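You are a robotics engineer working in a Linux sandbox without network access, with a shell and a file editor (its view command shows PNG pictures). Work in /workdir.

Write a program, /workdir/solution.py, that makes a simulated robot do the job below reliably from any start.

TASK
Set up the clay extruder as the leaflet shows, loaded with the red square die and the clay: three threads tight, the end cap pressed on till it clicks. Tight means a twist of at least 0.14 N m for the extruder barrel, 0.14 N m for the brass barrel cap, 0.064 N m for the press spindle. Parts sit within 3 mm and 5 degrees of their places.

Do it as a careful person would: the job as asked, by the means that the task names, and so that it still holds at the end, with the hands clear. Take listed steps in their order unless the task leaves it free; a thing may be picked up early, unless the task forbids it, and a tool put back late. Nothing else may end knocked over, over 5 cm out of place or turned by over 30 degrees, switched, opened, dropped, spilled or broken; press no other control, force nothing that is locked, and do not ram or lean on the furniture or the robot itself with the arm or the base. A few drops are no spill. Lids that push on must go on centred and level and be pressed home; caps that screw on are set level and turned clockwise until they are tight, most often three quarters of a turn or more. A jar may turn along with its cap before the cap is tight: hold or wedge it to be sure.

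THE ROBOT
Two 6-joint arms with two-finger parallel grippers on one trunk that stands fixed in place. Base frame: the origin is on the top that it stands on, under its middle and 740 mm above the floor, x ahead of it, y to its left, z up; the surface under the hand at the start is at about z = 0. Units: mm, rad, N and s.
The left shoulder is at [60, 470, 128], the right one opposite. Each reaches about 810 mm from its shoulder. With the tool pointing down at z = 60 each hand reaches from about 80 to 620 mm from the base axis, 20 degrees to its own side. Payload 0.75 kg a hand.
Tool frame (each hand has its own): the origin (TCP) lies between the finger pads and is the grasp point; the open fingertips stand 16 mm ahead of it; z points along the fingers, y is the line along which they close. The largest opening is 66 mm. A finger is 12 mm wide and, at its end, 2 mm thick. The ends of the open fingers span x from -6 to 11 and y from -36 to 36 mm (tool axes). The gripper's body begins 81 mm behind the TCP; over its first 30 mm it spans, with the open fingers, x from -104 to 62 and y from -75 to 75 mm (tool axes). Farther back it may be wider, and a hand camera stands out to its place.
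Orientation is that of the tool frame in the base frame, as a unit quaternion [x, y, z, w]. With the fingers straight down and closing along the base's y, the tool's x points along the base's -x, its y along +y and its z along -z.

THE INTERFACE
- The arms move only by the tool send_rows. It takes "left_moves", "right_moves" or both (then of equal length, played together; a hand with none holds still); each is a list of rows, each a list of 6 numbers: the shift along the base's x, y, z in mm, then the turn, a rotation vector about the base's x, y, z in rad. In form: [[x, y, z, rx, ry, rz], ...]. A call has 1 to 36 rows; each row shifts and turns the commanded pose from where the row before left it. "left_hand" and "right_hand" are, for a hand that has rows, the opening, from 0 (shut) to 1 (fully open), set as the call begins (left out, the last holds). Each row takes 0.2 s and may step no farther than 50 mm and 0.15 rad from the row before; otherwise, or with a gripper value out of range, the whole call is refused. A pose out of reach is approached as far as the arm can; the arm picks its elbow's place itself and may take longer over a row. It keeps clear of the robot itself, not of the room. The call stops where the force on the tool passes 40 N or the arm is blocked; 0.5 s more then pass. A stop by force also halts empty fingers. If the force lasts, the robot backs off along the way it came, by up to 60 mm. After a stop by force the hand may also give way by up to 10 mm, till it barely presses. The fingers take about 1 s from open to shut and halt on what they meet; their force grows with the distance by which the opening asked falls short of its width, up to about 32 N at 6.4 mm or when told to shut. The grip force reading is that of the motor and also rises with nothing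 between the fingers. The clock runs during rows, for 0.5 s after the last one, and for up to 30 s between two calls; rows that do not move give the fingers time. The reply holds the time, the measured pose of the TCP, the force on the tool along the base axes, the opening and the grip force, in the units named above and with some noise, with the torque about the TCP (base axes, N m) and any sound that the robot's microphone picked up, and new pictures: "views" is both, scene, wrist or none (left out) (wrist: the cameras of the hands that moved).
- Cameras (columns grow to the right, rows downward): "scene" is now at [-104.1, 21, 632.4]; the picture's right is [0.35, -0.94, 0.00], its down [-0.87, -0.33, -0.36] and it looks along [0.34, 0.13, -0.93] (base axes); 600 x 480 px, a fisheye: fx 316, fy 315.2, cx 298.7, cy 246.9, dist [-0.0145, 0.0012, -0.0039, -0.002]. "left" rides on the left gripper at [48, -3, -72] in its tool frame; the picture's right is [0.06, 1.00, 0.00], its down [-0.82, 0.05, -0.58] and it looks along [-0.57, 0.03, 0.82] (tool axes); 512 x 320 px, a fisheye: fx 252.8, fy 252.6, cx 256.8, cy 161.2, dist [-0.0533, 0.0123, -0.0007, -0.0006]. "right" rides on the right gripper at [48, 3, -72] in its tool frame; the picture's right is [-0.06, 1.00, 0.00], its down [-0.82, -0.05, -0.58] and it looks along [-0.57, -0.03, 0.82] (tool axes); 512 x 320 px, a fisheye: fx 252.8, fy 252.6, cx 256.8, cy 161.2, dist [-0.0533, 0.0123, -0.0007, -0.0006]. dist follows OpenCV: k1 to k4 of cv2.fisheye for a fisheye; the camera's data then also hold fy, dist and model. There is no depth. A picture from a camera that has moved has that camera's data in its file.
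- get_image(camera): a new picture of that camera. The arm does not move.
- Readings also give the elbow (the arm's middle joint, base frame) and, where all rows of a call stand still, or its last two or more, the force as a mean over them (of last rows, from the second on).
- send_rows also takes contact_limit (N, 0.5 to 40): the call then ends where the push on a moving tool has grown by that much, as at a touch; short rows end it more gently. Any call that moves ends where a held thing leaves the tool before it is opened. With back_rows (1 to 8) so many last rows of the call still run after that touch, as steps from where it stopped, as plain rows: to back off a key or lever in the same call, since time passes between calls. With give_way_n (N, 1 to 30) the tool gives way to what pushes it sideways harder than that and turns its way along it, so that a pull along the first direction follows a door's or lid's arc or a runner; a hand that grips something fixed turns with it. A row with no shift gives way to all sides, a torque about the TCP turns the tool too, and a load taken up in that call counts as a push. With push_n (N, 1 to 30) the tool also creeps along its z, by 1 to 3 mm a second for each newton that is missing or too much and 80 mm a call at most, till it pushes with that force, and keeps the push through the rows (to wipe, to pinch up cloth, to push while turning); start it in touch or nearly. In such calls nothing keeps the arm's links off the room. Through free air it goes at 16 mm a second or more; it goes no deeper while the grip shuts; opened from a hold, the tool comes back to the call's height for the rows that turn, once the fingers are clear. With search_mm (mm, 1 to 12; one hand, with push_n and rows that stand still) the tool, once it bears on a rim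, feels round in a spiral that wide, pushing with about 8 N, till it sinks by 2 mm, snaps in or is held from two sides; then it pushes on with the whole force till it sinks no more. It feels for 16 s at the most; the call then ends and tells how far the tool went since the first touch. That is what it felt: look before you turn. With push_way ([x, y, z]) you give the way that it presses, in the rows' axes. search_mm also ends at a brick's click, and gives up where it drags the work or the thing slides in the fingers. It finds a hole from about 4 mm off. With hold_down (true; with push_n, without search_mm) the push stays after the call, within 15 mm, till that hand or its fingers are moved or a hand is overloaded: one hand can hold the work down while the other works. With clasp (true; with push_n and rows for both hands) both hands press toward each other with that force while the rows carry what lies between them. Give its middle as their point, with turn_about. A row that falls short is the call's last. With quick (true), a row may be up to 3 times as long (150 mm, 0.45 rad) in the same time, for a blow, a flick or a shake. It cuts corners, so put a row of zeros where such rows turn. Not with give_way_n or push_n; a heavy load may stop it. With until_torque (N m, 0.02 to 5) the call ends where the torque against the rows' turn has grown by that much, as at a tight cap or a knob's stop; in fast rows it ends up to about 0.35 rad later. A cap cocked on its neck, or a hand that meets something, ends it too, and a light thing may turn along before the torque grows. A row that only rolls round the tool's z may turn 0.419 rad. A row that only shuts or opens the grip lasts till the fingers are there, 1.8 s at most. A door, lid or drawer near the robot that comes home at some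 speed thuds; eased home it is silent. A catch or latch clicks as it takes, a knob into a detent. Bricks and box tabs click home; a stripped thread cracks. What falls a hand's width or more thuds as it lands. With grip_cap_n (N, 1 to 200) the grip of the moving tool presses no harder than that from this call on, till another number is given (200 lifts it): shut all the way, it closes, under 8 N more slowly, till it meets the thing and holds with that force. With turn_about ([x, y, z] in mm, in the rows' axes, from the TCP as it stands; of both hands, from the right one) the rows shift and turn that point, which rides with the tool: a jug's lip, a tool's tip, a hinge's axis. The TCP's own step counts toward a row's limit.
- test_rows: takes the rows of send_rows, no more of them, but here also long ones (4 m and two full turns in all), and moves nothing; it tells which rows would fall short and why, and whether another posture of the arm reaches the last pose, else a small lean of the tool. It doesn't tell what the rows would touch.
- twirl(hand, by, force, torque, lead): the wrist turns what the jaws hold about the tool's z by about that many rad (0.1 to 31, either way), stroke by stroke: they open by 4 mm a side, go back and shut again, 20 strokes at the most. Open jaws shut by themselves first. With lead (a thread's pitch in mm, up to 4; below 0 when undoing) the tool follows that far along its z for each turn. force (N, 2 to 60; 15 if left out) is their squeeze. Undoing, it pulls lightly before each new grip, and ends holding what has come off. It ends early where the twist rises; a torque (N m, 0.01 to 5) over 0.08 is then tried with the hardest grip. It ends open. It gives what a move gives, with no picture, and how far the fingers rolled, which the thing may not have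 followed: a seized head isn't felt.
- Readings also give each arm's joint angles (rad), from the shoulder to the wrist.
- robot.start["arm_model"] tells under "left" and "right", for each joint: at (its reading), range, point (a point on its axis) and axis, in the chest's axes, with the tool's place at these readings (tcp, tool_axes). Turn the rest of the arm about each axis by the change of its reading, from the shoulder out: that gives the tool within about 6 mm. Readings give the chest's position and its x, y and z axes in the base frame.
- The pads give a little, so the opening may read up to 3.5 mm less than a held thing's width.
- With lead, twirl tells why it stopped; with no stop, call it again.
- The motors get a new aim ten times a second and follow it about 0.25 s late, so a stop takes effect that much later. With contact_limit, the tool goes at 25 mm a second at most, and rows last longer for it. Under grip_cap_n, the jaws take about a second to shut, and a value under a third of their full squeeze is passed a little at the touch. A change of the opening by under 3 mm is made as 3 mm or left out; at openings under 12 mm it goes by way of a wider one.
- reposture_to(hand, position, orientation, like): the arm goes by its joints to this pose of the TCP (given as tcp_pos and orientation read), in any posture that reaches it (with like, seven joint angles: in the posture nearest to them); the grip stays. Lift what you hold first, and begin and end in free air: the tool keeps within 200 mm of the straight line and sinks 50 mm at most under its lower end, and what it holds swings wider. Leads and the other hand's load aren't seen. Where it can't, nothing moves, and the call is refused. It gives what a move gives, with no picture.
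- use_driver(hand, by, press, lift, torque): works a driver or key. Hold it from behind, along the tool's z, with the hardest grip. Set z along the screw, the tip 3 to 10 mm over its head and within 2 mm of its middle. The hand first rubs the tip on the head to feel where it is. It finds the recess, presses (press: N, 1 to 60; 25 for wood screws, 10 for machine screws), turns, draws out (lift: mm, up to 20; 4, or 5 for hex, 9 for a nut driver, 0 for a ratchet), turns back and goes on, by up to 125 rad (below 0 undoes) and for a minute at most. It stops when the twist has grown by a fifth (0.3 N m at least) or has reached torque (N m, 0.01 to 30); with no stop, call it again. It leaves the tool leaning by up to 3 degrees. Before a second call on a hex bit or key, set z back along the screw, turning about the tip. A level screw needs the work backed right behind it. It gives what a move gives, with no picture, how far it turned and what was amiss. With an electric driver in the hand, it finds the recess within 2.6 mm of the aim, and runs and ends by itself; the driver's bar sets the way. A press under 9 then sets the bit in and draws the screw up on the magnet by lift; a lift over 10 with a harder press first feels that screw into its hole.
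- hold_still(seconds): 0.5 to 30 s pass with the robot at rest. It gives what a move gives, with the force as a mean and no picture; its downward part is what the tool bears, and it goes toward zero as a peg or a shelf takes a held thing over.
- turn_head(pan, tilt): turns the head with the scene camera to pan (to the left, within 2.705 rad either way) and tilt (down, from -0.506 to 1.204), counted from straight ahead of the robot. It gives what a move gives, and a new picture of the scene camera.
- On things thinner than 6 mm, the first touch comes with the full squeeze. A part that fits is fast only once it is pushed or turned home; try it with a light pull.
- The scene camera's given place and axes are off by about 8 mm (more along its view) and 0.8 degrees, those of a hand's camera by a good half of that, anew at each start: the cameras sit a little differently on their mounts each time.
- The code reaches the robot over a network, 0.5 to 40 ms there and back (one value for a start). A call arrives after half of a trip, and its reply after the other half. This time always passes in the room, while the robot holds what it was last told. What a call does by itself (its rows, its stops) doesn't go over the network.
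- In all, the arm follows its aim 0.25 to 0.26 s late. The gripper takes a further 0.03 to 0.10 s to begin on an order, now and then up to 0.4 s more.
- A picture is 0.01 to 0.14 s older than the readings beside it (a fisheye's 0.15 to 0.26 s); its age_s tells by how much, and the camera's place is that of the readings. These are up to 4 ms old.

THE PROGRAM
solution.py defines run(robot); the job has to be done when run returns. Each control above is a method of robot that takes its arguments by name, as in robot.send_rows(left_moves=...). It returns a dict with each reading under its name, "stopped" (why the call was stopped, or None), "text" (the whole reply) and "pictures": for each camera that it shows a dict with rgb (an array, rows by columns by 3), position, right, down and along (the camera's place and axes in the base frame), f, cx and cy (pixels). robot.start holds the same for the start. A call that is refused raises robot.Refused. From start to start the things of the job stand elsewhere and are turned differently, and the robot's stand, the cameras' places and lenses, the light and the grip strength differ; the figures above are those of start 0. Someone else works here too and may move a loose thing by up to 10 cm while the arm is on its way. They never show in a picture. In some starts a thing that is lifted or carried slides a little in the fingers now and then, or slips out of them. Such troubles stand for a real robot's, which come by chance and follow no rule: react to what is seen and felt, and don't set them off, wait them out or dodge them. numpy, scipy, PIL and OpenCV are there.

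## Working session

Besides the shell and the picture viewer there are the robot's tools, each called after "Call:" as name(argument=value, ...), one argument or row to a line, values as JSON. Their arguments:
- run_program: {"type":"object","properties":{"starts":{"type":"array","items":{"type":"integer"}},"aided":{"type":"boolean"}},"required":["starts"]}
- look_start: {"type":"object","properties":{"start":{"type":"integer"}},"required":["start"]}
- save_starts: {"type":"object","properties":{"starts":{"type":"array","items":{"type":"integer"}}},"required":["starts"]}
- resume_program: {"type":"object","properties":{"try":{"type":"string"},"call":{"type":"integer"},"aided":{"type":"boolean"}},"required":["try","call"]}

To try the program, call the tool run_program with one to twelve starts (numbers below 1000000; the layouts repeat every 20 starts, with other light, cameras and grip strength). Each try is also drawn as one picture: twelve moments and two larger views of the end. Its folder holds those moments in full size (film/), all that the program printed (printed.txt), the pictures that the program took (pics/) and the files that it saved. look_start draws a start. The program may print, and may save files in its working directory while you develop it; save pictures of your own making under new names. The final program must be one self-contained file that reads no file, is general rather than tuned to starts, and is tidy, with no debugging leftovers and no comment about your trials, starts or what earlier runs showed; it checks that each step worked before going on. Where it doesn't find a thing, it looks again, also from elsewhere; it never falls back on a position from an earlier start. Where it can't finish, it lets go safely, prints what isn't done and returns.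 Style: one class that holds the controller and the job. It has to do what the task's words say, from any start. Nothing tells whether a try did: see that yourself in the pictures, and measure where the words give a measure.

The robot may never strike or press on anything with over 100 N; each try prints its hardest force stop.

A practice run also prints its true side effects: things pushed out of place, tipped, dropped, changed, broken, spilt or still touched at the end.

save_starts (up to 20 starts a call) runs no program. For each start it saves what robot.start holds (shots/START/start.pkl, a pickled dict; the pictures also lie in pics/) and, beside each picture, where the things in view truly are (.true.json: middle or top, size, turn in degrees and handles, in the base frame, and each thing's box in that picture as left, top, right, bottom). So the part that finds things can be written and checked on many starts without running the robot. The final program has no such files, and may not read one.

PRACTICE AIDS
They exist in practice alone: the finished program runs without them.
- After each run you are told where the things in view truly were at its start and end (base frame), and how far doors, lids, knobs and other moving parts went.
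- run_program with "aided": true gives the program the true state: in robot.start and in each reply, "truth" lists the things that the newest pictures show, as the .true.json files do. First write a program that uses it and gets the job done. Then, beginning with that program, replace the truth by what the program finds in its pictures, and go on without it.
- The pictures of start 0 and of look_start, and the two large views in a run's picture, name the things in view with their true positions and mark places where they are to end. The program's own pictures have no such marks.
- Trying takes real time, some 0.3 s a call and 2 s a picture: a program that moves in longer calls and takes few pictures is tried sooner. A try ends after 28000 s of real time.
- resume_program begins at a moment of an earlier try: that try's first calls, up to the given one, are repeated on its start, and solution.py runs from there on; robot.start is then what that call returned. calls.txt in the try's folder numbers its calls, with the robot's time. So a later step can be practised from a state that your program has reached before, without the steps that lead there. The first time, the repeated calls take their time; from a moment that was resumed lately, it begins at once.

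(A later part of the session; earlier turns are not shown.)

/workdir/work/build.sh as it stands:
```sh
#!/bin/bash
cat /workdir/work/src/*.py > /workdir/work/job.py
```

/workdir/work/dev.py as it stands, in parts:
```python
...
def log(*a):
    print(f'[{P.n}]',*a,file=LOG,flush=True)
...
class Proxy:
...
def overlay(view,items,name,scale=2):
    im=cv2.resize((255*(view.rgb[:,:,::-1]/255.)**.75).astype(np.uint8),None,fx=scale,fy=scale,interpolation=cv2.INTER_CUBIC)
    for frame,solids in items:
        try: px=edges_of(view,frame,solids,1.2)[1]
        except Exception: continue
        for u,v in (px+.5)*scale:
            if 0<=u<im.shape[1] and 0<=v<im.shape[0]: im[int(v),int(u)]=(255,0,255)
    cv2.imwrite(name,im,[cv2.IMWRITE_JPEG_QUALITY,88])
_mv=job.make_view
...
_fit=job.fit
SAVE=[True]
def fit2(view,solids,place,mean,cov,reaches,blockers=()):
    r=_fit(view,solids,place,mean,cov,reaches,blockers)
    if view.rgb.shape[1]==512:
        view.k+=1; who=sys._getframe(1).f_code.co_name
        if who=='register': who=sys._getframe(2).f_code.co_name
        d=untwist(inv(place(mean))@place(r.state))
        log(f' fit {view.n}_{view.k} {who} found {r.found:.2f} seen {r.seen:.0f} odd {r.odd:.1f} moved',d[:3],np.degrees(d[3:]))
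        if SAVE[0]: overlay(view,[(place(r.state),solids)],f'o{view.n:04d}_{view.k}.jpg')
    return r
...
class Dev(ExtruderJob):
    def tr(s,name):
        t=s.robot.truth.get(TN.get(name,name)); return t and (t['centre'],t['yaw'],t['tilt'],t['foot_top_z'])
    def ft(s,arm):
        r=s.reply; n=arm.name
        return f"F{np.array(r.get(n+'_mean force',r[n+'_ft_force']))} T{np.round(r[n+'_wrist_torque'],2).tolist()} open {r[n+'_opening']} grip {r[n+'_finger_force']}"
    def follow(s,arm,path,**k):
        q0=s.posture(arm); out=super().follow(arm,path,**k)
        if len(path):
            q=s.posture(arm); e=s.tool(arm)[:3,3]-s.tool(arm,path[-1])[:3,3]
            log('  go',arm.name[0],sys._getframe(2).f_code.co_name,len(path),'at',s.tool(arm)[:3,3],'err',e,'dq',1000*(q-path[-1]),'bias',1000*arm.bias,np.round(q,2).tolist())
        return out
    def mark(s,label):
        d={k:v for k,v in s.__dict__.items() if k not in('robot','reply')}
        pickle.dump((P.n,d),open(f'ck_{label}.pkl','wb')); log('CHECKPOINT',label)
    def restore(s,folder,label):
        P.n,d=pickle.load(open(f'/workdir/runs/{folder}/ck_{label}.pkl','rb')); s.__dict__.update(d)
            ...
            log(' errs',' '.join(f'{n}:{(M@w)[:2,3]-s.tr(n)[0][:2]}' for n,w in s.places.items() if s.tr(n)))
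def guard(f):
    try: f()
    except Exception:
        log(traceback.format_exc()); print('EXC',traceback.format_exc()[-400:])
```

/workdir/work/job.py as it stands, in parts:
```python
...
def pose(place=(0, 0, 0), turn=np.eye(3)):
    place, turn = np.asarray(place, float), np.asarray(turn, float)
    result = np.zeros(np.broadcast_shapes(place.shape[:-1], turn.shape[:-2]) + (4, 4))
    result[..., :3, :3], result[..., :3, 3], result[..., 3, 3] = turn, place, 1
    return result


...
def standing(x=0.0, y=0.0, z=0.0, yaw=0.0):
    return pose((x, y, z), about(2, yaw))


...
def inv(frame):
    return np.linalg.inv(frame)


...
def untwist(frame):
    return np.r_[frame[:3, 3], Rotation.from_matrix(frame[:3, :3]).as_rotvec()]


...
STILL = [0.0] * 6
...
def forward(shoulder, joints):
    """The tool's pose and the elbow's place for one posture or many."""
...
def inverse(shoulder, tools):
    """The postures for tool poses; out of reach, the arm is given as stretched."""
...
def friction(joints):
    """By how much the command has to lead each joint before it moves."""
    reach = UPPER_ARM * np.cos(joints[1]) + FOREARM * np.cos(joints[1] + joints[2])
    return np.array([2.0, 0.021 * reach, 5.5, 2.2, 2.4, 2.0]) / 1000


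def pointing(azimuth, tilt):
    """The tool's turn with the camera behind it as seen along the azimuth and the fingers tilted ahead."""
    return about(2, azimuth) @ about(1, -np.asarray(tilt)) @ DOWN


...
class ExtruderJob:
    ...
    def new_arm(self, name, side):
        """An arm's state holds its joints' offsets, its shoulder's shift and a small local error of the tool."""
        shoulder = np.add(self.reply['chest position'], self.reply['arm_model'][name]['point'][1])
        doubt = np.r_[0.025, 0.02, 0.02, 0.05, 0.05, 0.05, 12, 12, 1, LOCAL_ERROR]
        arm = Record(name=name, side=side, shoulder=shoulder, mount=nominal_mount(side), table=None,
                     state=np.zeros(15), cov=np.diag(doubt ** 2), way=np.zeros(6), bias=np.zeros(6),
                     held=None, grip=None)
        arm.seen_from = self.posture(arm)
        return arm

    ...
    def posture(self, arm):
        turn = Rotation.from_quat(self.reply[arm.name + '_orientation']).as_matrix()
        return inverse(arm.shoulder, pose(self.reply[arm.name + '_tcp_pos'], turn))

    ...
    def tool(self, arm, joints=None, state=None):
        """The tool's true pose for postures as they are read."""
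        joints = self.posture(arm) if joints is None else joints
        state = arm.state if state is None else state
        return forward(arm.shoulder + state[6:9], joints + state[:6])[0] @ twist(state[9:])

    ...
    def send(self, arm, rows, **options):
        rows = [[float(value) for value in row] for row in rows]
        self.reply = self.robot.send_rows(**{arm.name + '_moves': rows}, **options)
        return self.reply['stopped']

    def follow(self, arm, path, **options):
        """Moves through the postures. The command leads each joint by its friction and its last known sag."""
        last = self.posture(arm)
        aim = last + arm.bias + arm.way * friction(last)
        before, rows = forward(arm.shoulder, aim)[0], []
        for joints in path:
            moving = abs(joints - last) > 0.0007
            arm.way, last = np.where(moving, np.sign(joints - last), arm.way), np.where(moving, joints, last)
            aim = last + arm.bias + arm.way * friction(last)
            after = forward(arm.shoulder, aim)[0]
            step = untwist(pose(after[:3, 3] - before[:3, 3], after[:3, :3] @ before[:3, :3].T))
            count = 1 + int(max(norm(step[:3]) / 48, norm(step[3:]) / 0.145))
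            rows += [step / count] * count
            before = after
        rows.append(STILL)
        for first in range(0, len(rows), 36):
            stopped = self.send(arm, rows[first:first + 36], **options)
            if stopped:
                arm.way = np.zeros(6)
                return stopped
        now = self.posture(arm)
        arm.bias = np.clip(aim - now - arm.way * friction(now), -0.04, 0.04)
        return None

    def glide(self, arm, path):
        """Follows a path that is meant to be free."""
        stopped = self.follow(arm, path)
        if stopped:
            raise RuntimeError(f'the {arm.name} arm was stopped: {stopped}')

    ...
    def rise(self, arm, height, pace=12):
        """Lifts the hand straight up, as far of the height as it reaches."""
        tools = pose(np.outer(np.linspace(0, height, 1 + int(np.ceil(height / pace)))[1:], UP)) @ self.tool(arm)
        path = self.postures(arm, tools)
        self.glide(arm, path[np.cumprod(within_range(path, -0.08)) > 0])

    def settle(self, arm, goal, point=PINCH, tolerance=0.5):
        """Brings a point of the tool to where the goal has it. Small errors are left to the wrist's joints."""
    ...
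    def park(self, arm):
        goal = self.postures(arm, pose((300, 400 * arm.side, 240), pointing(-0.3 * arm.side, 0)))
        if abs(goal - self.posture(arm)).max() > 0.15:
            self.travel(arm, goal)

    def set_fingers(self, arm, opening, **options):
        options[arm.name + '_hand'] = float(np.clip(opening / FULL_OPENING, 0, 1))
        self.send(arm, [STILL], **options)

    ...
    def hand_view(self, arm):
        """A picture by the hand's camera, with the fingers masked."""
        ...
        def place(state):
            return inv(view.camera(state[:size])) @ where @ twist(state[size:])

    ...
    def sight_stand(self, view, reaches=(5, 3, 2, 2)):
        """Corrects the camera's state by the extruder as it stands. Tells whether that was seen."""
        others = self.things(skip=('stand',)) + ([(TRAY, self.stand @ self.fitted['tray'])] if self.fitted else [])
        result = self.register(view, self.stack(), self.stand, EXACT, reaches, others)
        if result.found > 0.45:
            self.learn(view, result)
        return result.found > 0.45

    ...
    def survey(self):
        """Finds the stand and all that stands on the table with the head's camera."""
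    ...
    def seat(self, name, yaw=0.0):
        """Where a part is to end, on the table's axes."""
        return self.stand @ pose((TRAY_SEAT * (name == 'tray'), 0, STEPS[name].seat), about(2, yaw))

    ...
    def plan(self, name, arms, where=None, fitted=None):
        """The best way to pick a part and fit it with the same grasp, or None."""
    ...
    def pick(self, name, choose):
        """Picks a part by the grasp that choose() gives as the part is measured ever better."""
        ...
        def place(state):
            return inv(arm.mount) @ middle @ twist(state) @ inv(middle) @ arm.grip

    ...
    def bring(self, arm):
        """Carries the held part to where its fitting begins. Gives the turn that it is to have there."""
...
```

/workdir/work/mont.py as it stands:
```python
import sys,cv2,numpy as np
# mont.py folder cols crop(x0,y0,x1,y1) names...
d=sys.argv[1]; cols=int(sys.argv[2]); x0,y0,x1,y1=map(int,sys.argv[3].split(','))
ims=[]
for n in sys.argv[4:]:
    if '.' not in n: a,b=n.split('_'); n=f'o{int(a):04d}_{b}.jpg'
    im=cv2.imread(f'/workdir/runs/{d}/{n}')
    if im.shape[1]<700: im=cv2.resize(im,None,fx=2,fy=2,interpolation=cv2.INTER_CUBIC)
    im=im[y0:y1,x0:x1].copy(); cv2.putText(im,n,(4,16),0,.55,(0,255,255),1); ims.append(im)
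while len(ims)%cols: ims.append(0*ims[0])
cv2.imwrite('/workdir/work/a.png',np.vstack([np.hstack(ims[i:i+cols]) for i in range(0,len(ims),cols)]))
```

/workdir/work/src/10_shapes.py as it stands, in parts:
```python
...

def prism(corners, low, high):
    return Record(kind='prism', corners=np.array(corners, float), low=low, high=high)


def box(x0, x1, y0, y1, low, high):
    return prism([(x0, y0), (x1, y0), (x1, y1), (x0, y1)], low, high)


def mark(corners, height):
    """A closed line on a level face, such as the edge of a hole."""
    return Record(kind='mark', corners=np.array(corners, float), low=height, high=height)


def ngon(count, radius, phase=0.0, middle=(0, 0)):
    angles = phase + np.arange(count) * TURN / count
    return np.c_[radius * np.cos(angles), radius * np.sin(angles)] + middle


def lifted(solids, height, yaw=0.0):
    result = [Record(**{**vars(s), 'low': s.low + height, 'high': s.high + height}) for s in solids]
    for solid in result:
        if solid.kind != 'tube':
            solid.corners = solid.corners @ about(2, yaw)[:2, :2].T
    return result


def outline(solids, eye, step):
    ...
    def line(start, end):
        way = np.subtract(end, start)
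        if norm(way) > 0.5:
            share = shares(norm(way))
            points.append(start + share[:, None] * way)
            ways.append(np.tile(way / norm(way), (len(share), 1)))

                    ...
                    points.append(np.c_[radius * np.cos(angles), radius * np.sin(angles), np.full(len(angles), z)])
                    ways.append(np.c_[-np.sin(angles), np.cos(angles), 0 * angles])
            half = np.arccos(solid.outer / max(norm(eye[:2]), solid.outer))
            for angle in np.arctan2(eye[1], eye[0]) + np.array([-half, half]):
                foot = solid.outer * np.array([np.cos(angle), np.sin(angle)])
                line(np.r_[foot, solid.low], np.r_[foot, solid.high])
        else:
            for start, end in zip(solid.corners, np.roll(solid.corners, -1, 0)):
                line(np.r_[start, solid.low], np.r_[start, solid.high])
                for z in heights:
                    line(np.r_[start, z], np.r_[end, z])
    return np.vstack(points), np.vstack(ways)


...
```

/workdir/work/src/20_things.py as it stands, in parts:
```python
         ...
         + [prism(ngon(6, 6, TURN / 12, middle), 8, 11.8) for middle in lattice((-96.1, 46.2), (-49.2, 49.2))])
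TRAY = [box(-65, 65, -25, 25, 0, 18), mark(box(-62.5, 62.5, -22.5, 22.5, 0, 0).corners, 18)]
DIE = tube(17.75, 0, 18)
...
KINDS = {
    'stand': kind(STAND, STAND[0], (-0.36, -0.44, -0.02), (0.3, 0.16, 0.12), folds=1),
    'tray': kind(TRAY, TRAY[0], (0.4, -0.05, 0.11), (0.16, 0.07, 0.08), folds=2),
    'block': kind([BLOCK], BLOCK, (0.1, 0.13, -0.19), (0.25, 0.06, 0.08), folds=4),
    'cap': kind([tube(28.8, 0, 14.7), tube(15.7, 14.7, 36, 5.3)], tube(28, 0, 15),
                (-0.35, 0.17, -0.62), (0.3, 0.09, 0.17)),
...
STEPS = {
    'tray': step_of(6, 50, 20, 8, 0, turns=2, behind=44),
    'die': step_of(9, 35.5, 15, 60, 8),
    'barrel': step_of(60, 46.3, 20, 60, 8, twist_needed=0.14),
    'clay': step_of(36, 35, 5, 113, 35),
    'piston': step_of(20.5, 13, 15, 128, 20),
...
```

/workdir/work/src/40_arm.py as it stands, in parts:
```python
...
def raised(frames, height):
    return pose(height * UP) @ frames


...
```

View /workdir/work/a.png

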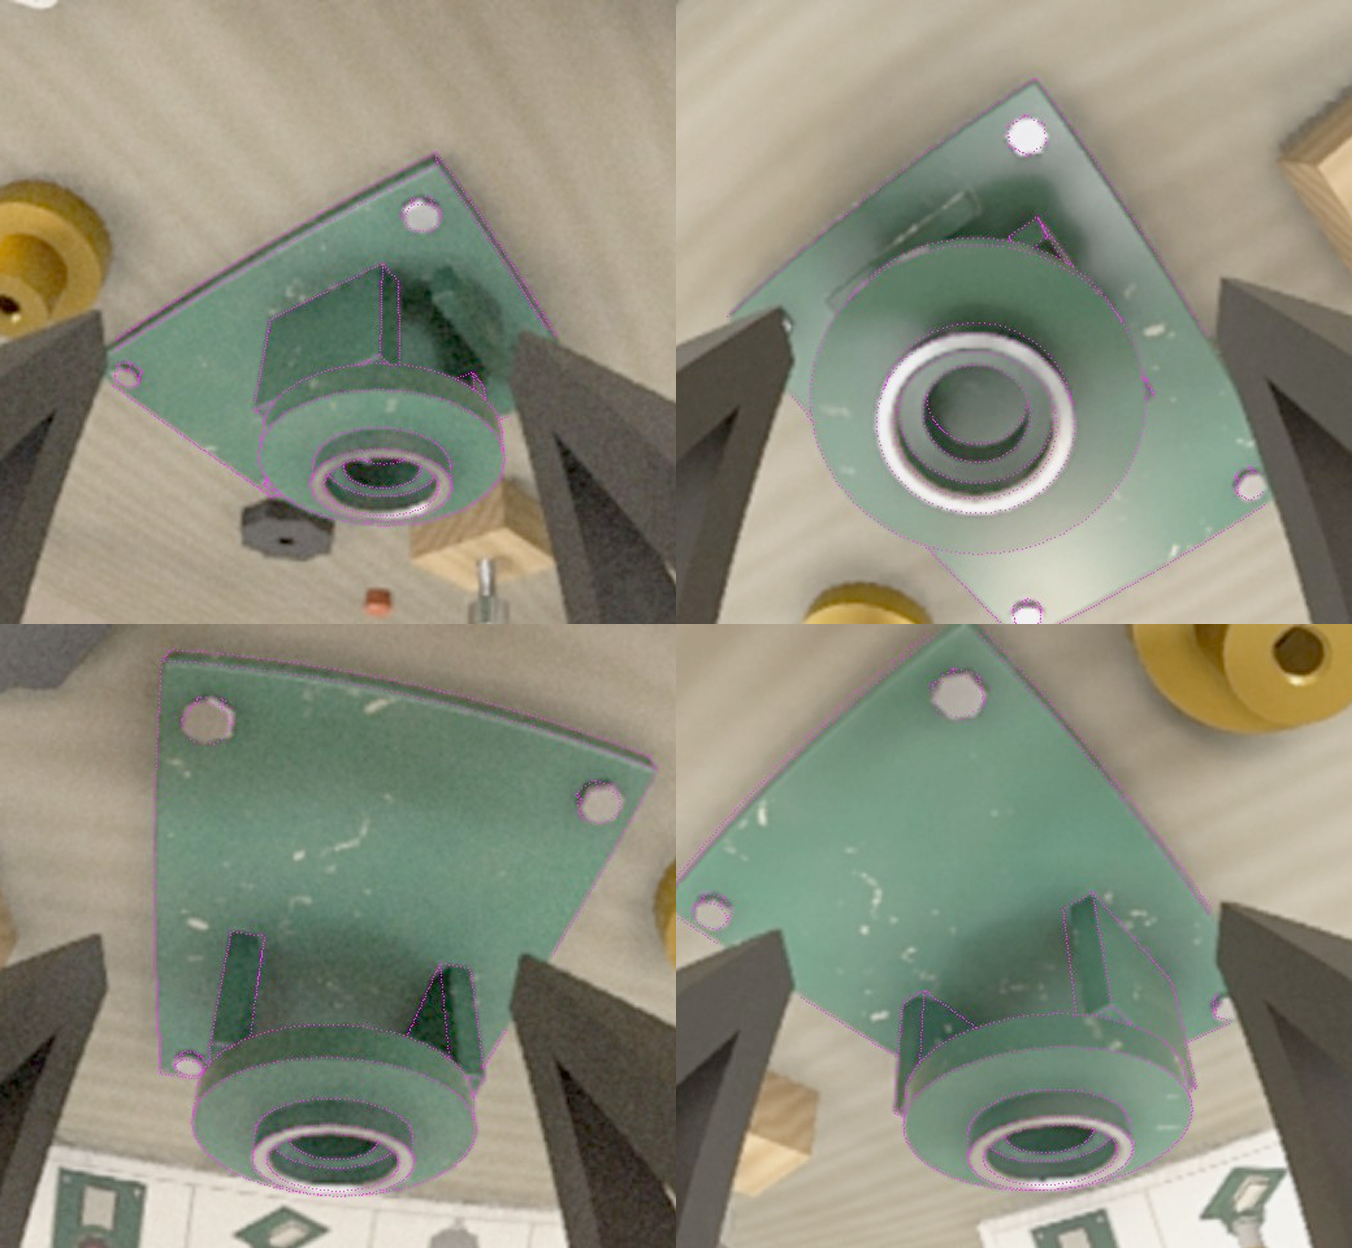

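```bash
cd /workdir/work/src
python3 - <<'E'
s=open('10_shapes.py').read()
s=s.replace('''def prism(corners, low, high):
    return Record(kind='prism', corners=np.array(corners, float), low=low, high=high)''','''def prism(corners, low, high, sharp=True):
    return Record(kind='prism', corners=np.array(corners, float), low=low, high=high, sharp=sharp)''')
s=s.replace("low=height, high=height)","low=height, high=height, sharp=False)")
s=s.replace("                line(np.r_[start, solid.low], np.r_[start, solid.high])","                if solid.sharp:\n                    line(np.r_[start, solid.low], np.r_[start, solid.high])")
s=s.replace("def lifted(",'''def rounded(half_length, half_width, radius):
    """The corners of an oblong whose own corners are rounded."""
    arc = ngon(8, radius)[:3] + (half_length - radius, half_width - radius)
    half = np.vstack([arc, arc[::-1] * (-1, 1)])
    return np.vstack([half, -half])


def lifted(''')
open('10_shapes.py','w').write(s)
s=open('20_things.py').read()
s=s.replace("TRAY = [box(-65, 65, -25, 25, 0, 18), mark(box(-62.5, 62.5, -22.5, 22.5, 0, 0).corners, 18)]","TRAY = [prism(rounded(65, 25, 5), 0, 18, sharp=False), mark(rounded(62.5, 22.5, 3), 18)]")
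open('20_things.py','w').write(s)
s=open('../dev.py').read()
s=s.replace("""        if SAVE[0]: overlay""","""        if DUMP[0]:
            nm=[k for k,t in KINDS.items() if t.solids is solids]; nm=nm[0] if nm else who
            cam=view.camera(view.eye.state) if hasattr(view,'eye') else None
            pickle.dump(dict(name=nm,who=who,rgb=view.rgb,mask=np.packbits(view.mask),focal=view.focal,middle=view.middle,bend=view.bend,frame=place(r.state),prior=place(mean),found=r.found,cam=cam,blockers=blockers,solids=solids),open(f'f{view.n:04d}_{view.k}.pkl','wb'))
        if SAVE[0]: overlay""").replace("SAVE=[True]","SAVE=[True]; DUMP=[True]")
s=s.replace("im[int(v),int(u)]=(255,0,255)","im[int(v),int(u)]=(255,0,255)").replace("[cv2.IMWRITE_JPEG_QUALITY,88]","[cv2.IMWRITE_JPEG_QUALITY,92,cv2.IMWRITE_JPEG_SAMPLING_FACTOR,cv2.IMWRITE_JPEG_SAMPLING_FACTOR_444]")
s=s.replace("""'err',e,'dq',1000*(q-path[-1]),'bias',1000*arm.bias,np.round(q,2).tolist())""","""'err',e,'dq',(1000*(q-path[-1])).round().astype(int))""")
s=s.replace("def guard(f):","""    def get(s,name):
        for k in range(3):
            try: return s.pick(name,lambda arm=None:s.plan(name,[arm] if arm else s.arms))
            except RuntimeError as e:
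                log('RETRY',e); s.survey()
    def part(s,arm): return (inv(s.stand)@s.tool(arm)@arm.grip)[:3,3]
    def txt(s): return ' | '.join(l for l in s.reply['text'].split('\\n') if not any(l.startswith(k) for k in ('left_','right_','t:','chest','head','truth')))[:500]
def guard(f):""")
open('../dev.py','w').write(s)
E
../build.sh
cat > /workdir/solution.py <<'E'
import sys; sys.path.insert(0,'/workdir/work')
from dev import *
def run(robot):
    j=Dev(Proxy(robot)); j.restore('011_start0','traydone')
    def go():
        for name in ('die','barrel'):
            arm=j.get(name); log(j.ft(arm))
            j.yaw=j.bring(arm); log(j.ft(arm),j.tr(name)); j.mark(name)
            goal=raised(j.seat(name,j.yaw),STEPS[name].depth+1)@inv(arm.grip)
            j.glide(arm,j.line(arm,goal,3)); j.settle(arm,goal,arm.grip[:3,3],.4); log(j.part(arm),j.ft(arm))
            j.send(arm,[STILL]*8,push_n=5,push_way=[0,0,-1],views='wrist'); log(j.part(arm),j.ft(arm),j.tr(name),j.txt())
            j.send(arm,[STILL]*8,push_n=8,push_way=[0,0,-1],search_mm=3,views='wrist'); log(j.part(arm),j.ft(arm),j.tr(name),j.txt())
            j.send(arm,[STILL]*3); log(j.part(arm),j.ft(arm))
            j.mark(name+'in')
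            if name=='barrel': break
            arm.way*=0
            j.set_fingers(arm,STEPS[name].width+12); arm.held=None; j.fitted[name]=standing(0,0,STEPS[name].seat,j.yaw); j.rise(arm,50); j.sight_stand(j.hand_view(arm)); log(j.tr(name))
    guard(go)
E
```

```text
(no output)
```

Call:
resume_program(
  try="runs/011_start0",
  call=79,
  aided=true,
)

```text
start 0: the program ran to its end; ended at 271 s after 80 calls; force stops 0; side effects: ex barrel is still touched; picture: runs/012_start0/film.png
truly, at the start (base frame, mm): catch tray middle [354.0, 218.0, 9.0], turned -155.0 degrees; square die middle [488.0, 328.0, 9.0], turned -71.0 degrees; terracotta clay roll middle [33.0, 147.0, 25.0], turned 127.0 degrees; piston middle [124.0, 51.0, 16.0], turned -53.0 degrees; hand wheel middle [221.0, -119.0, 7.0], turned -129.0 degrees; extruder barrel middle [344.0, 399.0, 44.0], turned 6.0 degrees; brass barrel cap middle [275.0, 95.0, 18.0], turned 75.0 degrees; press spindle middle [322.0, -168.0, 51.0], turned -82.0 degrees; end cap middle [205.0, -241.0, 8.0], turned 87.0 degrees; spindle block middle [322.0, -168.0, 16.0], turned -82.0 degrees; round die middle [250.0, 180.0, 9.0], turned -90.0 degrees; triangle die middle [250.0, 320.0, 9.0], turned -90.0 degrees; leaflet middle [610.0, 28.0, 133.0], turned -93.0 degrees
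truly, at the end (base frame, mm): catch tray middle [141.0, 14.0, 15.0], turned -72.0 degrees; terracotta clay roll middle [33.0, 147.0, 25.0], turned 127.0 degrees; piston middle [122.0, 52.0, 16.0], turned -53.0 degrees; hand wheel middle [221.0, -119.0, 7.0], turned -129.0 degrees; extruder barrel middle [349.0, -20.0, 110.0], turned -44.0 degrees; brass barrel cap middle [275.0, 95.0, 18.0], turned 75.0 degrees; press spindle middle [322.0, -168.0, 51.0], turned -82.0 degrees; end cap middle [205.0, -241.0, 8.0], turned 87.0 degrees; spindle block middle [322.0, -168.0, 16.0], turned -82.0 degrees; round die middle [250.0, 180.0, 9.0], turned -90.0 degrees; leaflet middle [610.0, 28.0, 133.0], turned -93.0 degrees; triangle die middle [250.0, 320.0, 9.0], turned -90.0 degrees
```

```bash
cd /workdir/runs/012_start0; cut -c1-420 log.txt | head -90
```

```text
[81]   go l travel 11 at [488.9 355.5  93. ] err [-5.4  7.  -8.4] dq [ 13   6 -37  -2 -19  12]
[82]  fit 82_1 sight_stand found 0.81 seen 6 odd 0.5 moved [ 0.2 -0.4  1. ] [-0.1  0.1  0. ]
[82]  fit 82_2 rate found 0.74 seen 84 odd 0.9 moved [-2.7 -2.3  0.4] [-0.  -0.1  2.1]
[83]   go l travel 2 at [492.1 345.6  47.4] err [ 0.5 -0.5  0.9] dq [ 1  0  3 -5  3 10]
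[84]  fit 84_1 sight_stand found 0.00 seen 0 odd 0.0 moved [-0.  0. -0.] [-0.  0. -0.]
[84]  fit 84_2 rate found 0.04 seen 109 odd 0.5 moved [-1.3 -0.9  0. ] [0.  0.  0.1]
[84] RETRY the die is not where it was
[85]   go l travel 11 at [303.6 394.9 249.2] err [ 3.6 -5.1  9.2] dq [-20 -10  39   8  17 -23]
[89]   go l travel 9 at [483.9 443.3  99.8] err [-5.6  9.2 -2.4] dq [ 20  17 -33   0 -19  24]
[90]  fit 90_1 sight_stand found 0.00 seen 0 odd 0.0 moved [0. 0. 0.] [-0. -0. -0.]
[90]  fit 90_2 rate found 0.79 seen 83 odd 0.8 moved [-1.9 -5.6 -0.2] [ 0.  -0.1 -0.5]
[91]   go l travel 5 at [484.6 428.9  41.7] err [-4.1  0.8 -4.8] dq [  4  -2 -14  -8  -4   4]
[92]  fit 92_1 sight_stand found 0.00 seen 0 odd 0.0 moved [ 0. -0. -0.] [ 0.  0. -0.]
[92]  fit 92_2 rate found 0.69 seen 110 odd 0.7 moved [ 0.7  0.1 -0.3] [-0.  -0.  -2.4]
[94]   go l settle 1 at [489.6 429.7  45. ] err [ 0.4  1.3 -1.4] dq [ 2 -3  0  4 -2 -4]
[95]   go l settle 1 at [489.  428.1  45.7] err [-0.2 -0.4 -0.8] dq [-2 -4  3  4  4 -4]
[96]   go l pick 3 at [490.2 427.2  33.3] err [ 1.  -1.1  4.3] dq [-1  7  6 -4  8 -3]
[97]   go l settle 1 at [488.5 428.4  27. ] err [-0.6  0.1 -0.5] dq [-1  3 -8  3 -9  4]
[99]   go l rise 5 at [487.9 427.4  46.9] err [ 0.3 -1.1 -3.2] dq [  0 -11   6  -7   3   6]
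[99] F[-0.8 -0.9 -2.9] T[0.0, -0.12, -0.01] open 34.0 grip 15.6
[100]  fit 100_1 check_grip found 0.77 seen 86 odd 0.9 moved [ 0.  -0.8 -0.4] [-1.6 -0.4  0.6]
[101]   go l travel 18 at [364.1 -12.8 124.9] err [ 4.9 -7.7 -4.6] dq [ -3 -58  92  11  31 -11]
[102]  fit 102_1 check_grip found 0.70 seen 89 odd 2.0 moved [-0.6  0.7 -4. ] [2.  1.9 0.2]
[102]  fit 102_2 sight_stand found 0.77 seen 341 odd 1.2 moved [-0.7  1.1  0.1] [0.2 0.1 0.1]
[103]   go l bring 4 at [358.6  -1.7 101.3] err [-0.3  3.  -3.6] dq [  1   6 -22   3  -9  -1]
[104]  fit 104_1 check_grip found 0.69 seen 90 odd 0.3 moved [ 0.  -0.1 -0.1] [ 0.  -0.3 -0.1]
[104]  fit 104_2 sight_stand found 0.84 seen 350 odd 1.0 moved [-0.4  0.5  0.1] [0.2 0.1 0. ]
[105]   go l settle 1 at [359.4  -4.4 107.9] err [0.4 0.2 4.3] dq [0 4 7 3 8 6]
[106]   go l settle 1 at [359.   -5.9 105.2] err [-0.  -1.3  1.7] dq [ 0  3  0 -4 -5  0]
[107]   go l settle 1 at [358.8  -4.5 100.5] err [-0.2  0.  -3.1] dq [  1   0 -10  -3 -10  -3]
[108]   go l settle 1 at [359.2  -3.2 102.8] err [ 0.1  1.3 -0.8] dq [-1 -1 -1  6  4  2]
[109]   go l settle 1 at [359.1  -5.2 104.2] err [ 0.1 -0.6  1.3] dq [ 1 -2  8 -3  6 -2]
[110]   go l settle 1 at [359.2  -5.3 104.6] err [ 0.1 -0.7  0.5] dq [ 0 -1  2 -1 -1 -3]
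[111]   go l settle 1 at [359.8  -4.6 104.1] err [0.7 0.  0.5] dq [ 0  1  0  3 -1  3]
[112]   go l settle 1 at [358.7  -3.6 102.3] err [-0.4  1.  -1.8] dq [ 0 -2 -2  1  3  3]
[113]  fit 113_1 check_grip found 0.76 seen 90 odd 0.1 moved [-0.   0.1  0.1] [ 0.2  0.  -0.2]
[113]  fit 113_2 sight_stand found 0.81 seen 343 odd 0.5 moved [-0.2  0.1 -0. ] [ 0.1  0.  -0. ]
[114]   go l settle 1 at [358.  -4. 102.] err [-1.1  0.6 -1.5] dq [ 0  0 -4 -4  2  1]
[115]   go l settle 1 at [359.5  -5.9 104.7] err [ 0.4 -1.3  1.2] dq [ 0 -2  8 -3  1 -5]
[116]   go l settle 1 at [360.   -4.6 102.9] err [ 0.8  0.  -0.6] dq [ 0 -1 -1  4 -3  0]
[117]   go l settle 1 at [359.4  -5.  101.9] err [ 0.3 -0.4 -1.6] dq [ 0 -1 -3  1 -6  0]
[118]   go l settle 1 at [358.5  -3.6 102.3] err [-0.6  1.1 -1.2] dq [ 0  0 -4  1  2  0]
[119]   go l settle 1 at [359.6  -6.  106.9] err [ 0.5 -1.4  3.5] dq [ 0  2  8 -1  1 -1]
[120]   go l settle 1 at [358.7  -4.8 103.8] err [-0.4 -0.2  0.3] dq [ 0  0  1 -2  1  5]
[121]   go l settle 1 at [360.1  -3.4 103.6] err [ 1.1  1.2 -0.2] dq [ 0  3 -6  7 -4  0]
[121] F[ 3.1 -5.2 -1.2] T[-0.04, 0.01, -0.03] open 34.2 grip 14.2 ([351.0, -18.0, 84.0], -91.0, 2, [75.0, 94.0])
[121] CHECKPOINT die
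[122]   go l go 2 at [359.   -3.9 100.4] err [-0.1  0.8  1.9] dq [1 3 1 0 5 1]
[123]   go l settle 1 at [357.9  -4.9  99.4] err [-1.3 -0.3  0.9] dq [-1  4 -4 -5 -2 -2]
[124]   go l settle 1 at [359.8  -4.5  97.2] err [ 0.7  0.1 -1.2] dq [ 1  0 -5  1 -7  1]
[125]   go l settle 1 at [358.4  -4.9  98.7] err [-0.7 -0.4  0.2] dq [-1 -4  8 -2  9 -5]
[126]   go l settle 1 at [360.8  -4.8  98.9] err [ 1.6 -0.2  0.1] dq [ 0 -3  6  6  1  3]
[127]   go l settle 1 at [358.5  -4.2  93.9] err [-0.6  0.4 -4.6] dq [  0  -2 -11  -1  -9  -5]
[128]   go l settle 1 at [359.   -5.3 103.2] err [-0.2 -0.6  4.7] dq [ 0  1 13 -1 12  3]
[129]   go l settle 1 at [359.1  -3.2  94.2] err [-0.   1.4 -4.3] dq [  1   5 -23   0 -18  -1]
[130]   go l settle 1 at [358.9  -4.6 100. ] err [-0.3 -0.   1.5] dq [0 3 0 0 1 3]
[130] [-0.3 -0.  70.5] F[-3.4  6.1 -1.8] T[-0.08, -0.08, 0.03] open 34.2 grip 13.9
[131] [ 0.7 -1.7 63.2] F[-0.8  2.3  5. ] T[-0.1, 0.0, 0.0] open 34.2 grip 13.7 ([350.0, -21.0, 74.0], -91.0, 4, [63.0, 84.0]) left joints allow a turn about the tool's z of: [3.316, -2.618]
[132] STOP send_rows stopped in row 8 (left hand): it sank and bears again, or is held from two sides; the commanded pose is now the measured one
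[132] [ 1.7 -1.9 57.3] F[-2.4  4.2  8.8] T[0.17, 0.07, -0.02] open 34.4 grip 13.7 ([351.0, -21.0, 69.0], -90.0, 0, [60.0, 78.0]) left joints allow a turn about the tool's z of: [3.316, -2.618] | the left tool went since the first touch: [0.8, -0.5, -6.0] | stopped in row 8 (left hand): it sank and bears again, or is held from two sides; the commanded pose is now the measured one
[133] [ 1.7 -1.9 57.3] F[ 2.4 -4.   4.4] T[0.18, 0.08, 0.03] open 34.4 grip 14.4
[133] CHECKPOINT diein
[135]   go l rise 5 at [360.5  -6.1 131.8] err [-0.9 -0.9 -4.9] dq [-1 -5 -6 -4 -7  4]
[136]  fit 136_1 sight_stand found 0.74 seen 437 odd 0.4 moved [0.1 0.1 0.1] [0.1 0.  0. ]
[136] ([351.0, -21.0, 69.0], -90.0, 0, [60.0, 78.0])
[138]   go l travel 17 at [332.9 414.1 173.3] err [-8.9  0.3  1.1] dq [-13  41 -31  11  -6 -20]
[139]  fit 139_1 sight_stand found 0.82 seen 114 odd 0.5 moved [-0.6 -0.5  0.9] [-0.1  0.  -0. ]
[139]  fit 139_2 rate found 0.78 seen 176 odd 0.6 moved [ 3.7 -0.1  0.1] [ 0.  -0.1 -0. ]
[140]   go l travel 3 at [345.9 413.9 117. ] err [ 0.6  0.2 -0.2] dq [  0   4  -6   1 -12  -2]
[141]  fit 141_1 sight_stand found 0.76 seen 44 odd 0.8 moved [ 1.  -0.3  1. ] [-0.1 -0.   0.1]
[141]  fit 141_2 rate found 0.73 seen 238 odd 0.5 moved [ 0.   0.2 -0.2] [ 0.  -0.1 -0. ]
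[143]   go l pick 6 at [345.9 414.2  81.6] err [0.6 0.2 0.8] dq [-1  1  2  5  1 -5]
[144]   go l settle 1 at [344.8 414.4  79.1] err [-0.4  0.5 -0.1] dq [ 0  2 -2  2  0 -2]
[146]   go l rise 5 at [342.6 414.8 100.1] err [-1.7  0.9 -1.7] dq [ 3 -4 -1 -3  7  7]
[146] F[ 1.7  0.3 -5.4] T[-0.05, -0.08, 0.03] open 46.3 grip 18.3
[147]  fit 147_1 check_grip found 0.73 seen 236 odd 0.4 moved [ 0.3 -0.1 -0.2] [ 0.  -0.7 -0.1]
[148]   go l travel 19 at [364.6  -5.9 170.7] err [  5.   -1.3 -10.3] dq [  8 -19  -1  -4 -16  16]
[149]  fit 149_1 check_grip found 0.71 seen 236 odd 0.1 moved [0.  0.1 0.1] [ 0.  -0.1 -0. ]
[149]  fit 149_2 sight_stand found 0.82 seen 159 odd 0.8 moved [-0.2  0.8 -0.1] [ 0.2 -0.  -0. ]
[150]   go l bring 4 at [361.3  -6.3 147.3] err [ 1.7 -1.6 -5.1] dq [  2 -23  25  -4  15   7]
[151]  fit 151_1 check_grip found 0.70 seen 237 odd 0.1 moved [-0.  -0.2 -0.1] [-0.1  0.1  0.1]
[151]  fit 151_2 sight_stand found 0.91 seen 162 odd 0.5 moved [-0.1  0.1 -0.1] [ 0.  -0.1  0.1]
[152]   go l settle 1 at [360.2  -5.  151.2] err [ 0.8 -0.5  0.3] dq [ 1 -5 10  0  6 -5]
[153]   go l settle 1 at [359.3  -4.4 150.5] err [-0.3  0.1 -0.5] dq [-1  1 -2  1 -1 -4]
[154]  fit 154_1 check_grip found 0.72 seen 237 odd 0.0 moved [0. 0. 0.] [ 0. -0. -0.]
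[154]  fit 154_2 sight_stand found 0.88 seen 169 odd 0.8 moved [-0.1  0.3 -0.1] [ 0.1 -0.   0.1]
[154] F[ 4.2 -6.6 -0.8] T[0.04, 0.06, 0.04] open 46.1 grip 18.8 ([350.0, -21.0, 118.0], -38.0, 1, [73.0, 162.0])
[154] CHECKPOINT barrel
[155]   go l go 2 at [359.4  -3.9 143.5] err [-0.1  0.7 -2.4] dq [  1   3 -14  -1 -11   4]
[156]   go l settle 1 at [359.7  -4.6 146.2] err [ 0.1 -0.1  0.2] dq [0 0 1 1 0 3]
```

```bash
cd /workdir/runs/012_start0; tail -7 log.txt | cut -c1-420; python3 - <<'E'
import cv2
im=cv2.imread('film.png'); cv2.imwrite('/workdir/work/a.png',im[:600])
E
```

```text
[155]   go l go 2 at [359.4  -3.9 143.5] err [-0.1  0.7 -2.4] dq [  1   3 -14  -1 -11   4]
[156]   go l settle 1 at [359.7  -4.6 146.2] err [ 0.1 -0.1  0.2] dq [0 0 1 1 0 3]
[156] [ 0.2 -0.  69.2] F[-2.2  3.7 -4.2] T[-0.09, -0.08, 0.0] open 46.1 grip 19.0
[157] [ 1.8 -3.9 67.1] F[ 2.1 -2.8  3. ] T[-0.03, -0.09, 0.02] open 45.9 grip 18.3 ([351.0, -22.0, 111.0], -40.0, 3, [65.0, 158.0]) left joints allow a turn about the tool's z of: [2.967, -2.967]
[158] [ 2.2 -3.7 61. ] F[0.2 1.3 8. ] T[-0.14, -0.18, 0.0] open 45.2 grip 18.8 ([349.0, -20.0, 110.0], -44.0, 1, [66.0, 155.0]) left joints allow a turn about the tool's z of: [2.967, -2.967] | the left tool went since the first touch: [-0.9, 1.2, -6.3]
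[159] [ 2.2 -3.7 61. ] F[ 2.8 -1.6  3.7] T[-0.19, -0.18, -0.01] open 45.2 grip 19.3
[159] CHECKPOINT barrelin
```

View /workdir/work/a.png

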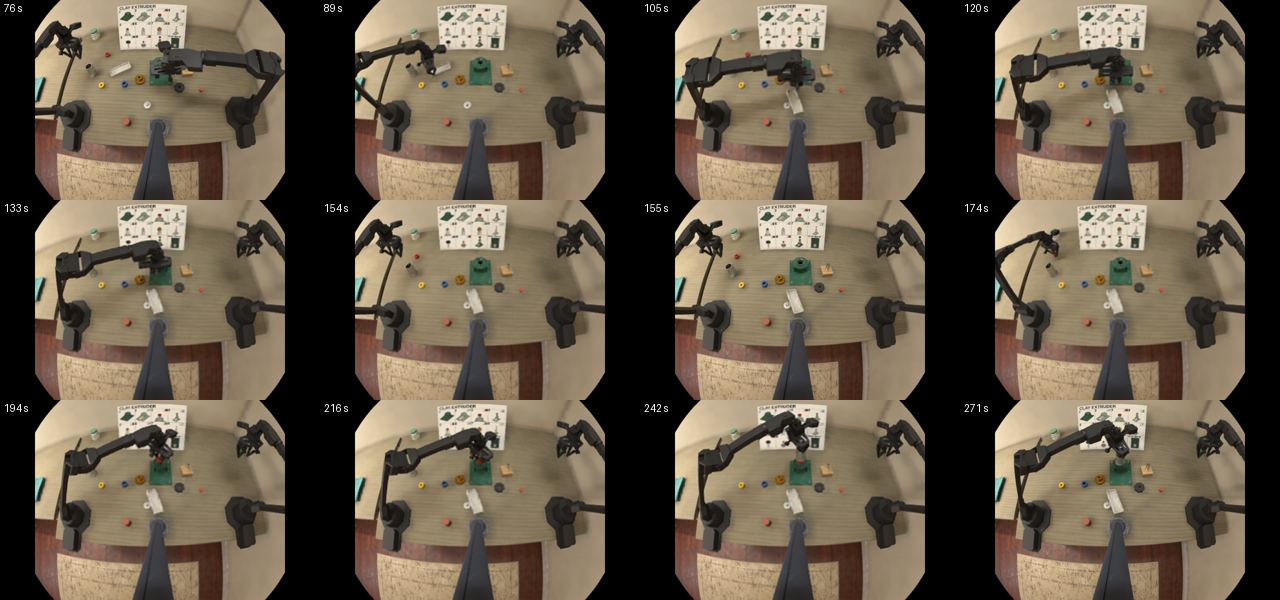

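```bash
cd /workdir
cat > /workdir/solution.py <<'E'
import sys; sys.path.insert(0,'/workdir/work')
from dev import *
def run(robot):
    j=Dev(Proxy(robot)); rng=np.random.default_rng(1); D=[]
    def go():
        for arm in j.arms:
            for p,tilt in (((330,60,130),0),((350,-20,240),.39),((150,200,130),0),((300,0,160),.2)):
                p=np.array(p)*[1,arm.side,1]; T=pose(p,pointing(np.arctan2(*(p-arm.shoulder)[1::-1])+rng.uniform(-.5,.5),tilt))
                if arm.side==1 and p[0]==330: j.park(j.arms[1])
                j.reply=j.robot.reposture_to(hand=arm.name,position=list(map(float,p)),orientation=list(map(float,Rotation.from_matrix(T[:3,:3]).as_quat())))
                log(j.txt()); q=inverse(arm.shoulder,T)
                for k in range(16):
                    dq=rng.choice([-1,1],6)*rng.choice([0,.003,.008,.02,.04],6)*(k>0)
                    q2=q+dq; q2[2]=min(q2[2],-.3); A=forward(arm.shoulder,q)[0]; B=forward(arm.shoulder,q2)[0]
                    if B[2,3]<110: continue
                    step=untwist(pose(B[:3,3]-A[:3,3],B[:3,:3]@A[:3,:3].T)); q=q2
                    j.send(arm,[step/3]*3+[STILL]*3); r=j.reply; n=arm.name
                    D.append(dict(arm=n,k=k,cmd=q.copy(),q=j.posture(arm),F=r[n+'_ft_force'],M=r.get(n+'_mean force'),T=r[n+'_wrist_torque'],sh=arm.shoulder))
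            j.park(arm)
        pickle.dump(D,open('D.pkl','wb')); log(j.reply['text'][:1500])
    guard(go)
E
python3 - <<'E'
s=open('/workdir/work/src/50_motion.py').read()
s=s.replace(" bias=np.zeros(6),\n                     held","\n                     held").replace("by its friction and its last known sag","by its friction").replace("last + arm.bias + arm.way","last + arm.way")
s=s.replace("""        now = self.posture(arm)
        arm.bias = np.clip(aim - now - arm.way * friction(now), -0.04, 0.04)
""","")
open('/workdir/work/src/50_motion.py','w').write(s)
E
work/build.sh
```

```text
(no output)
```

Call:
run_program(
  starts=[6],
  aided=true,
)

```text
start 6: the program ran to its end; ended at 224 s after 127 calls; force stops 0; side effects: none; picture: runs/013_start6/film.png
truly, at the start (base frame, mm): catch tray middle [339.0, 213.0, 9.0], turned 167.0 degrees; square die middle [193.0, 384.0, 9.0], turned 63.0 degrees; terracotta clay roll middle [237.0, 296.0, 25.0], turned -158.0 degrees; piston middle [95.0, -214.0, 16.0], turned -163.0 degrees; hand wheel middle [199.0, -371.0, 7.0], turned 172.0 degrees; extruder barrel middle [400.0, 18.0, 44.0], turned -86.0 degrees; brass barrel cap middle [235.0, 105.0, 18.0], turned -162.0 degrees; press spindle middle [237.0, -160.0, 51.0], turned -93.0 degrees; end cap middle [230.0, -242.0, 8.0], turned -150.0 degrees; spindle block middle [237.0, -160.0, 16.0], turned -93.0 degrees; leaflet middle [554.0, 16.0, 133.0], turned -92.0 degrees; round die middle [150.0, 180.0, 9.0], turned -90.0 degrees; triangle die middle [150.0, 320.0, 9.0], turned -90.0 degrees
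truly, at the end (base frame, mm): catch tray middle [339.0, 213.0, 9.0], turned 167.0 degrees; square die middle [193.0, 384.0, 9.0], turned 63.0 degrees; terracotta clay roll middle [237.0, 296.0, 25.0], turned -158.0 degrees; piston middle [95.0, -214.0, 16.0], turned -163.0 degrees; hand wheel middle [199.0, -371.0, 7.0], turned 172.0 degrees; extruder barrel middle [400.0, 18.0, 44.0], turned -86.0 degrees; brass barrel cap middle [235.0, 105.0, 18.0], turned -162.0 degrees; press spindle middle [237.0, -160.0, 51.0], turned -93.0 degrees; end cap middle [230.0, -242.0, 8.0], turned -150.0 degrees; triangle die middle [150.0, 320.0, 9.0], turned -90.0 degrees; spindle block middle [237.0, -160.0, 16.0], turned -93.0 degrees; round die middle [150.0, 180.0, 9.0], turned -90.0 degrees; celadon glaze jar middle [610.0, 480.0, 43.0], turned -110.0 degrees
```

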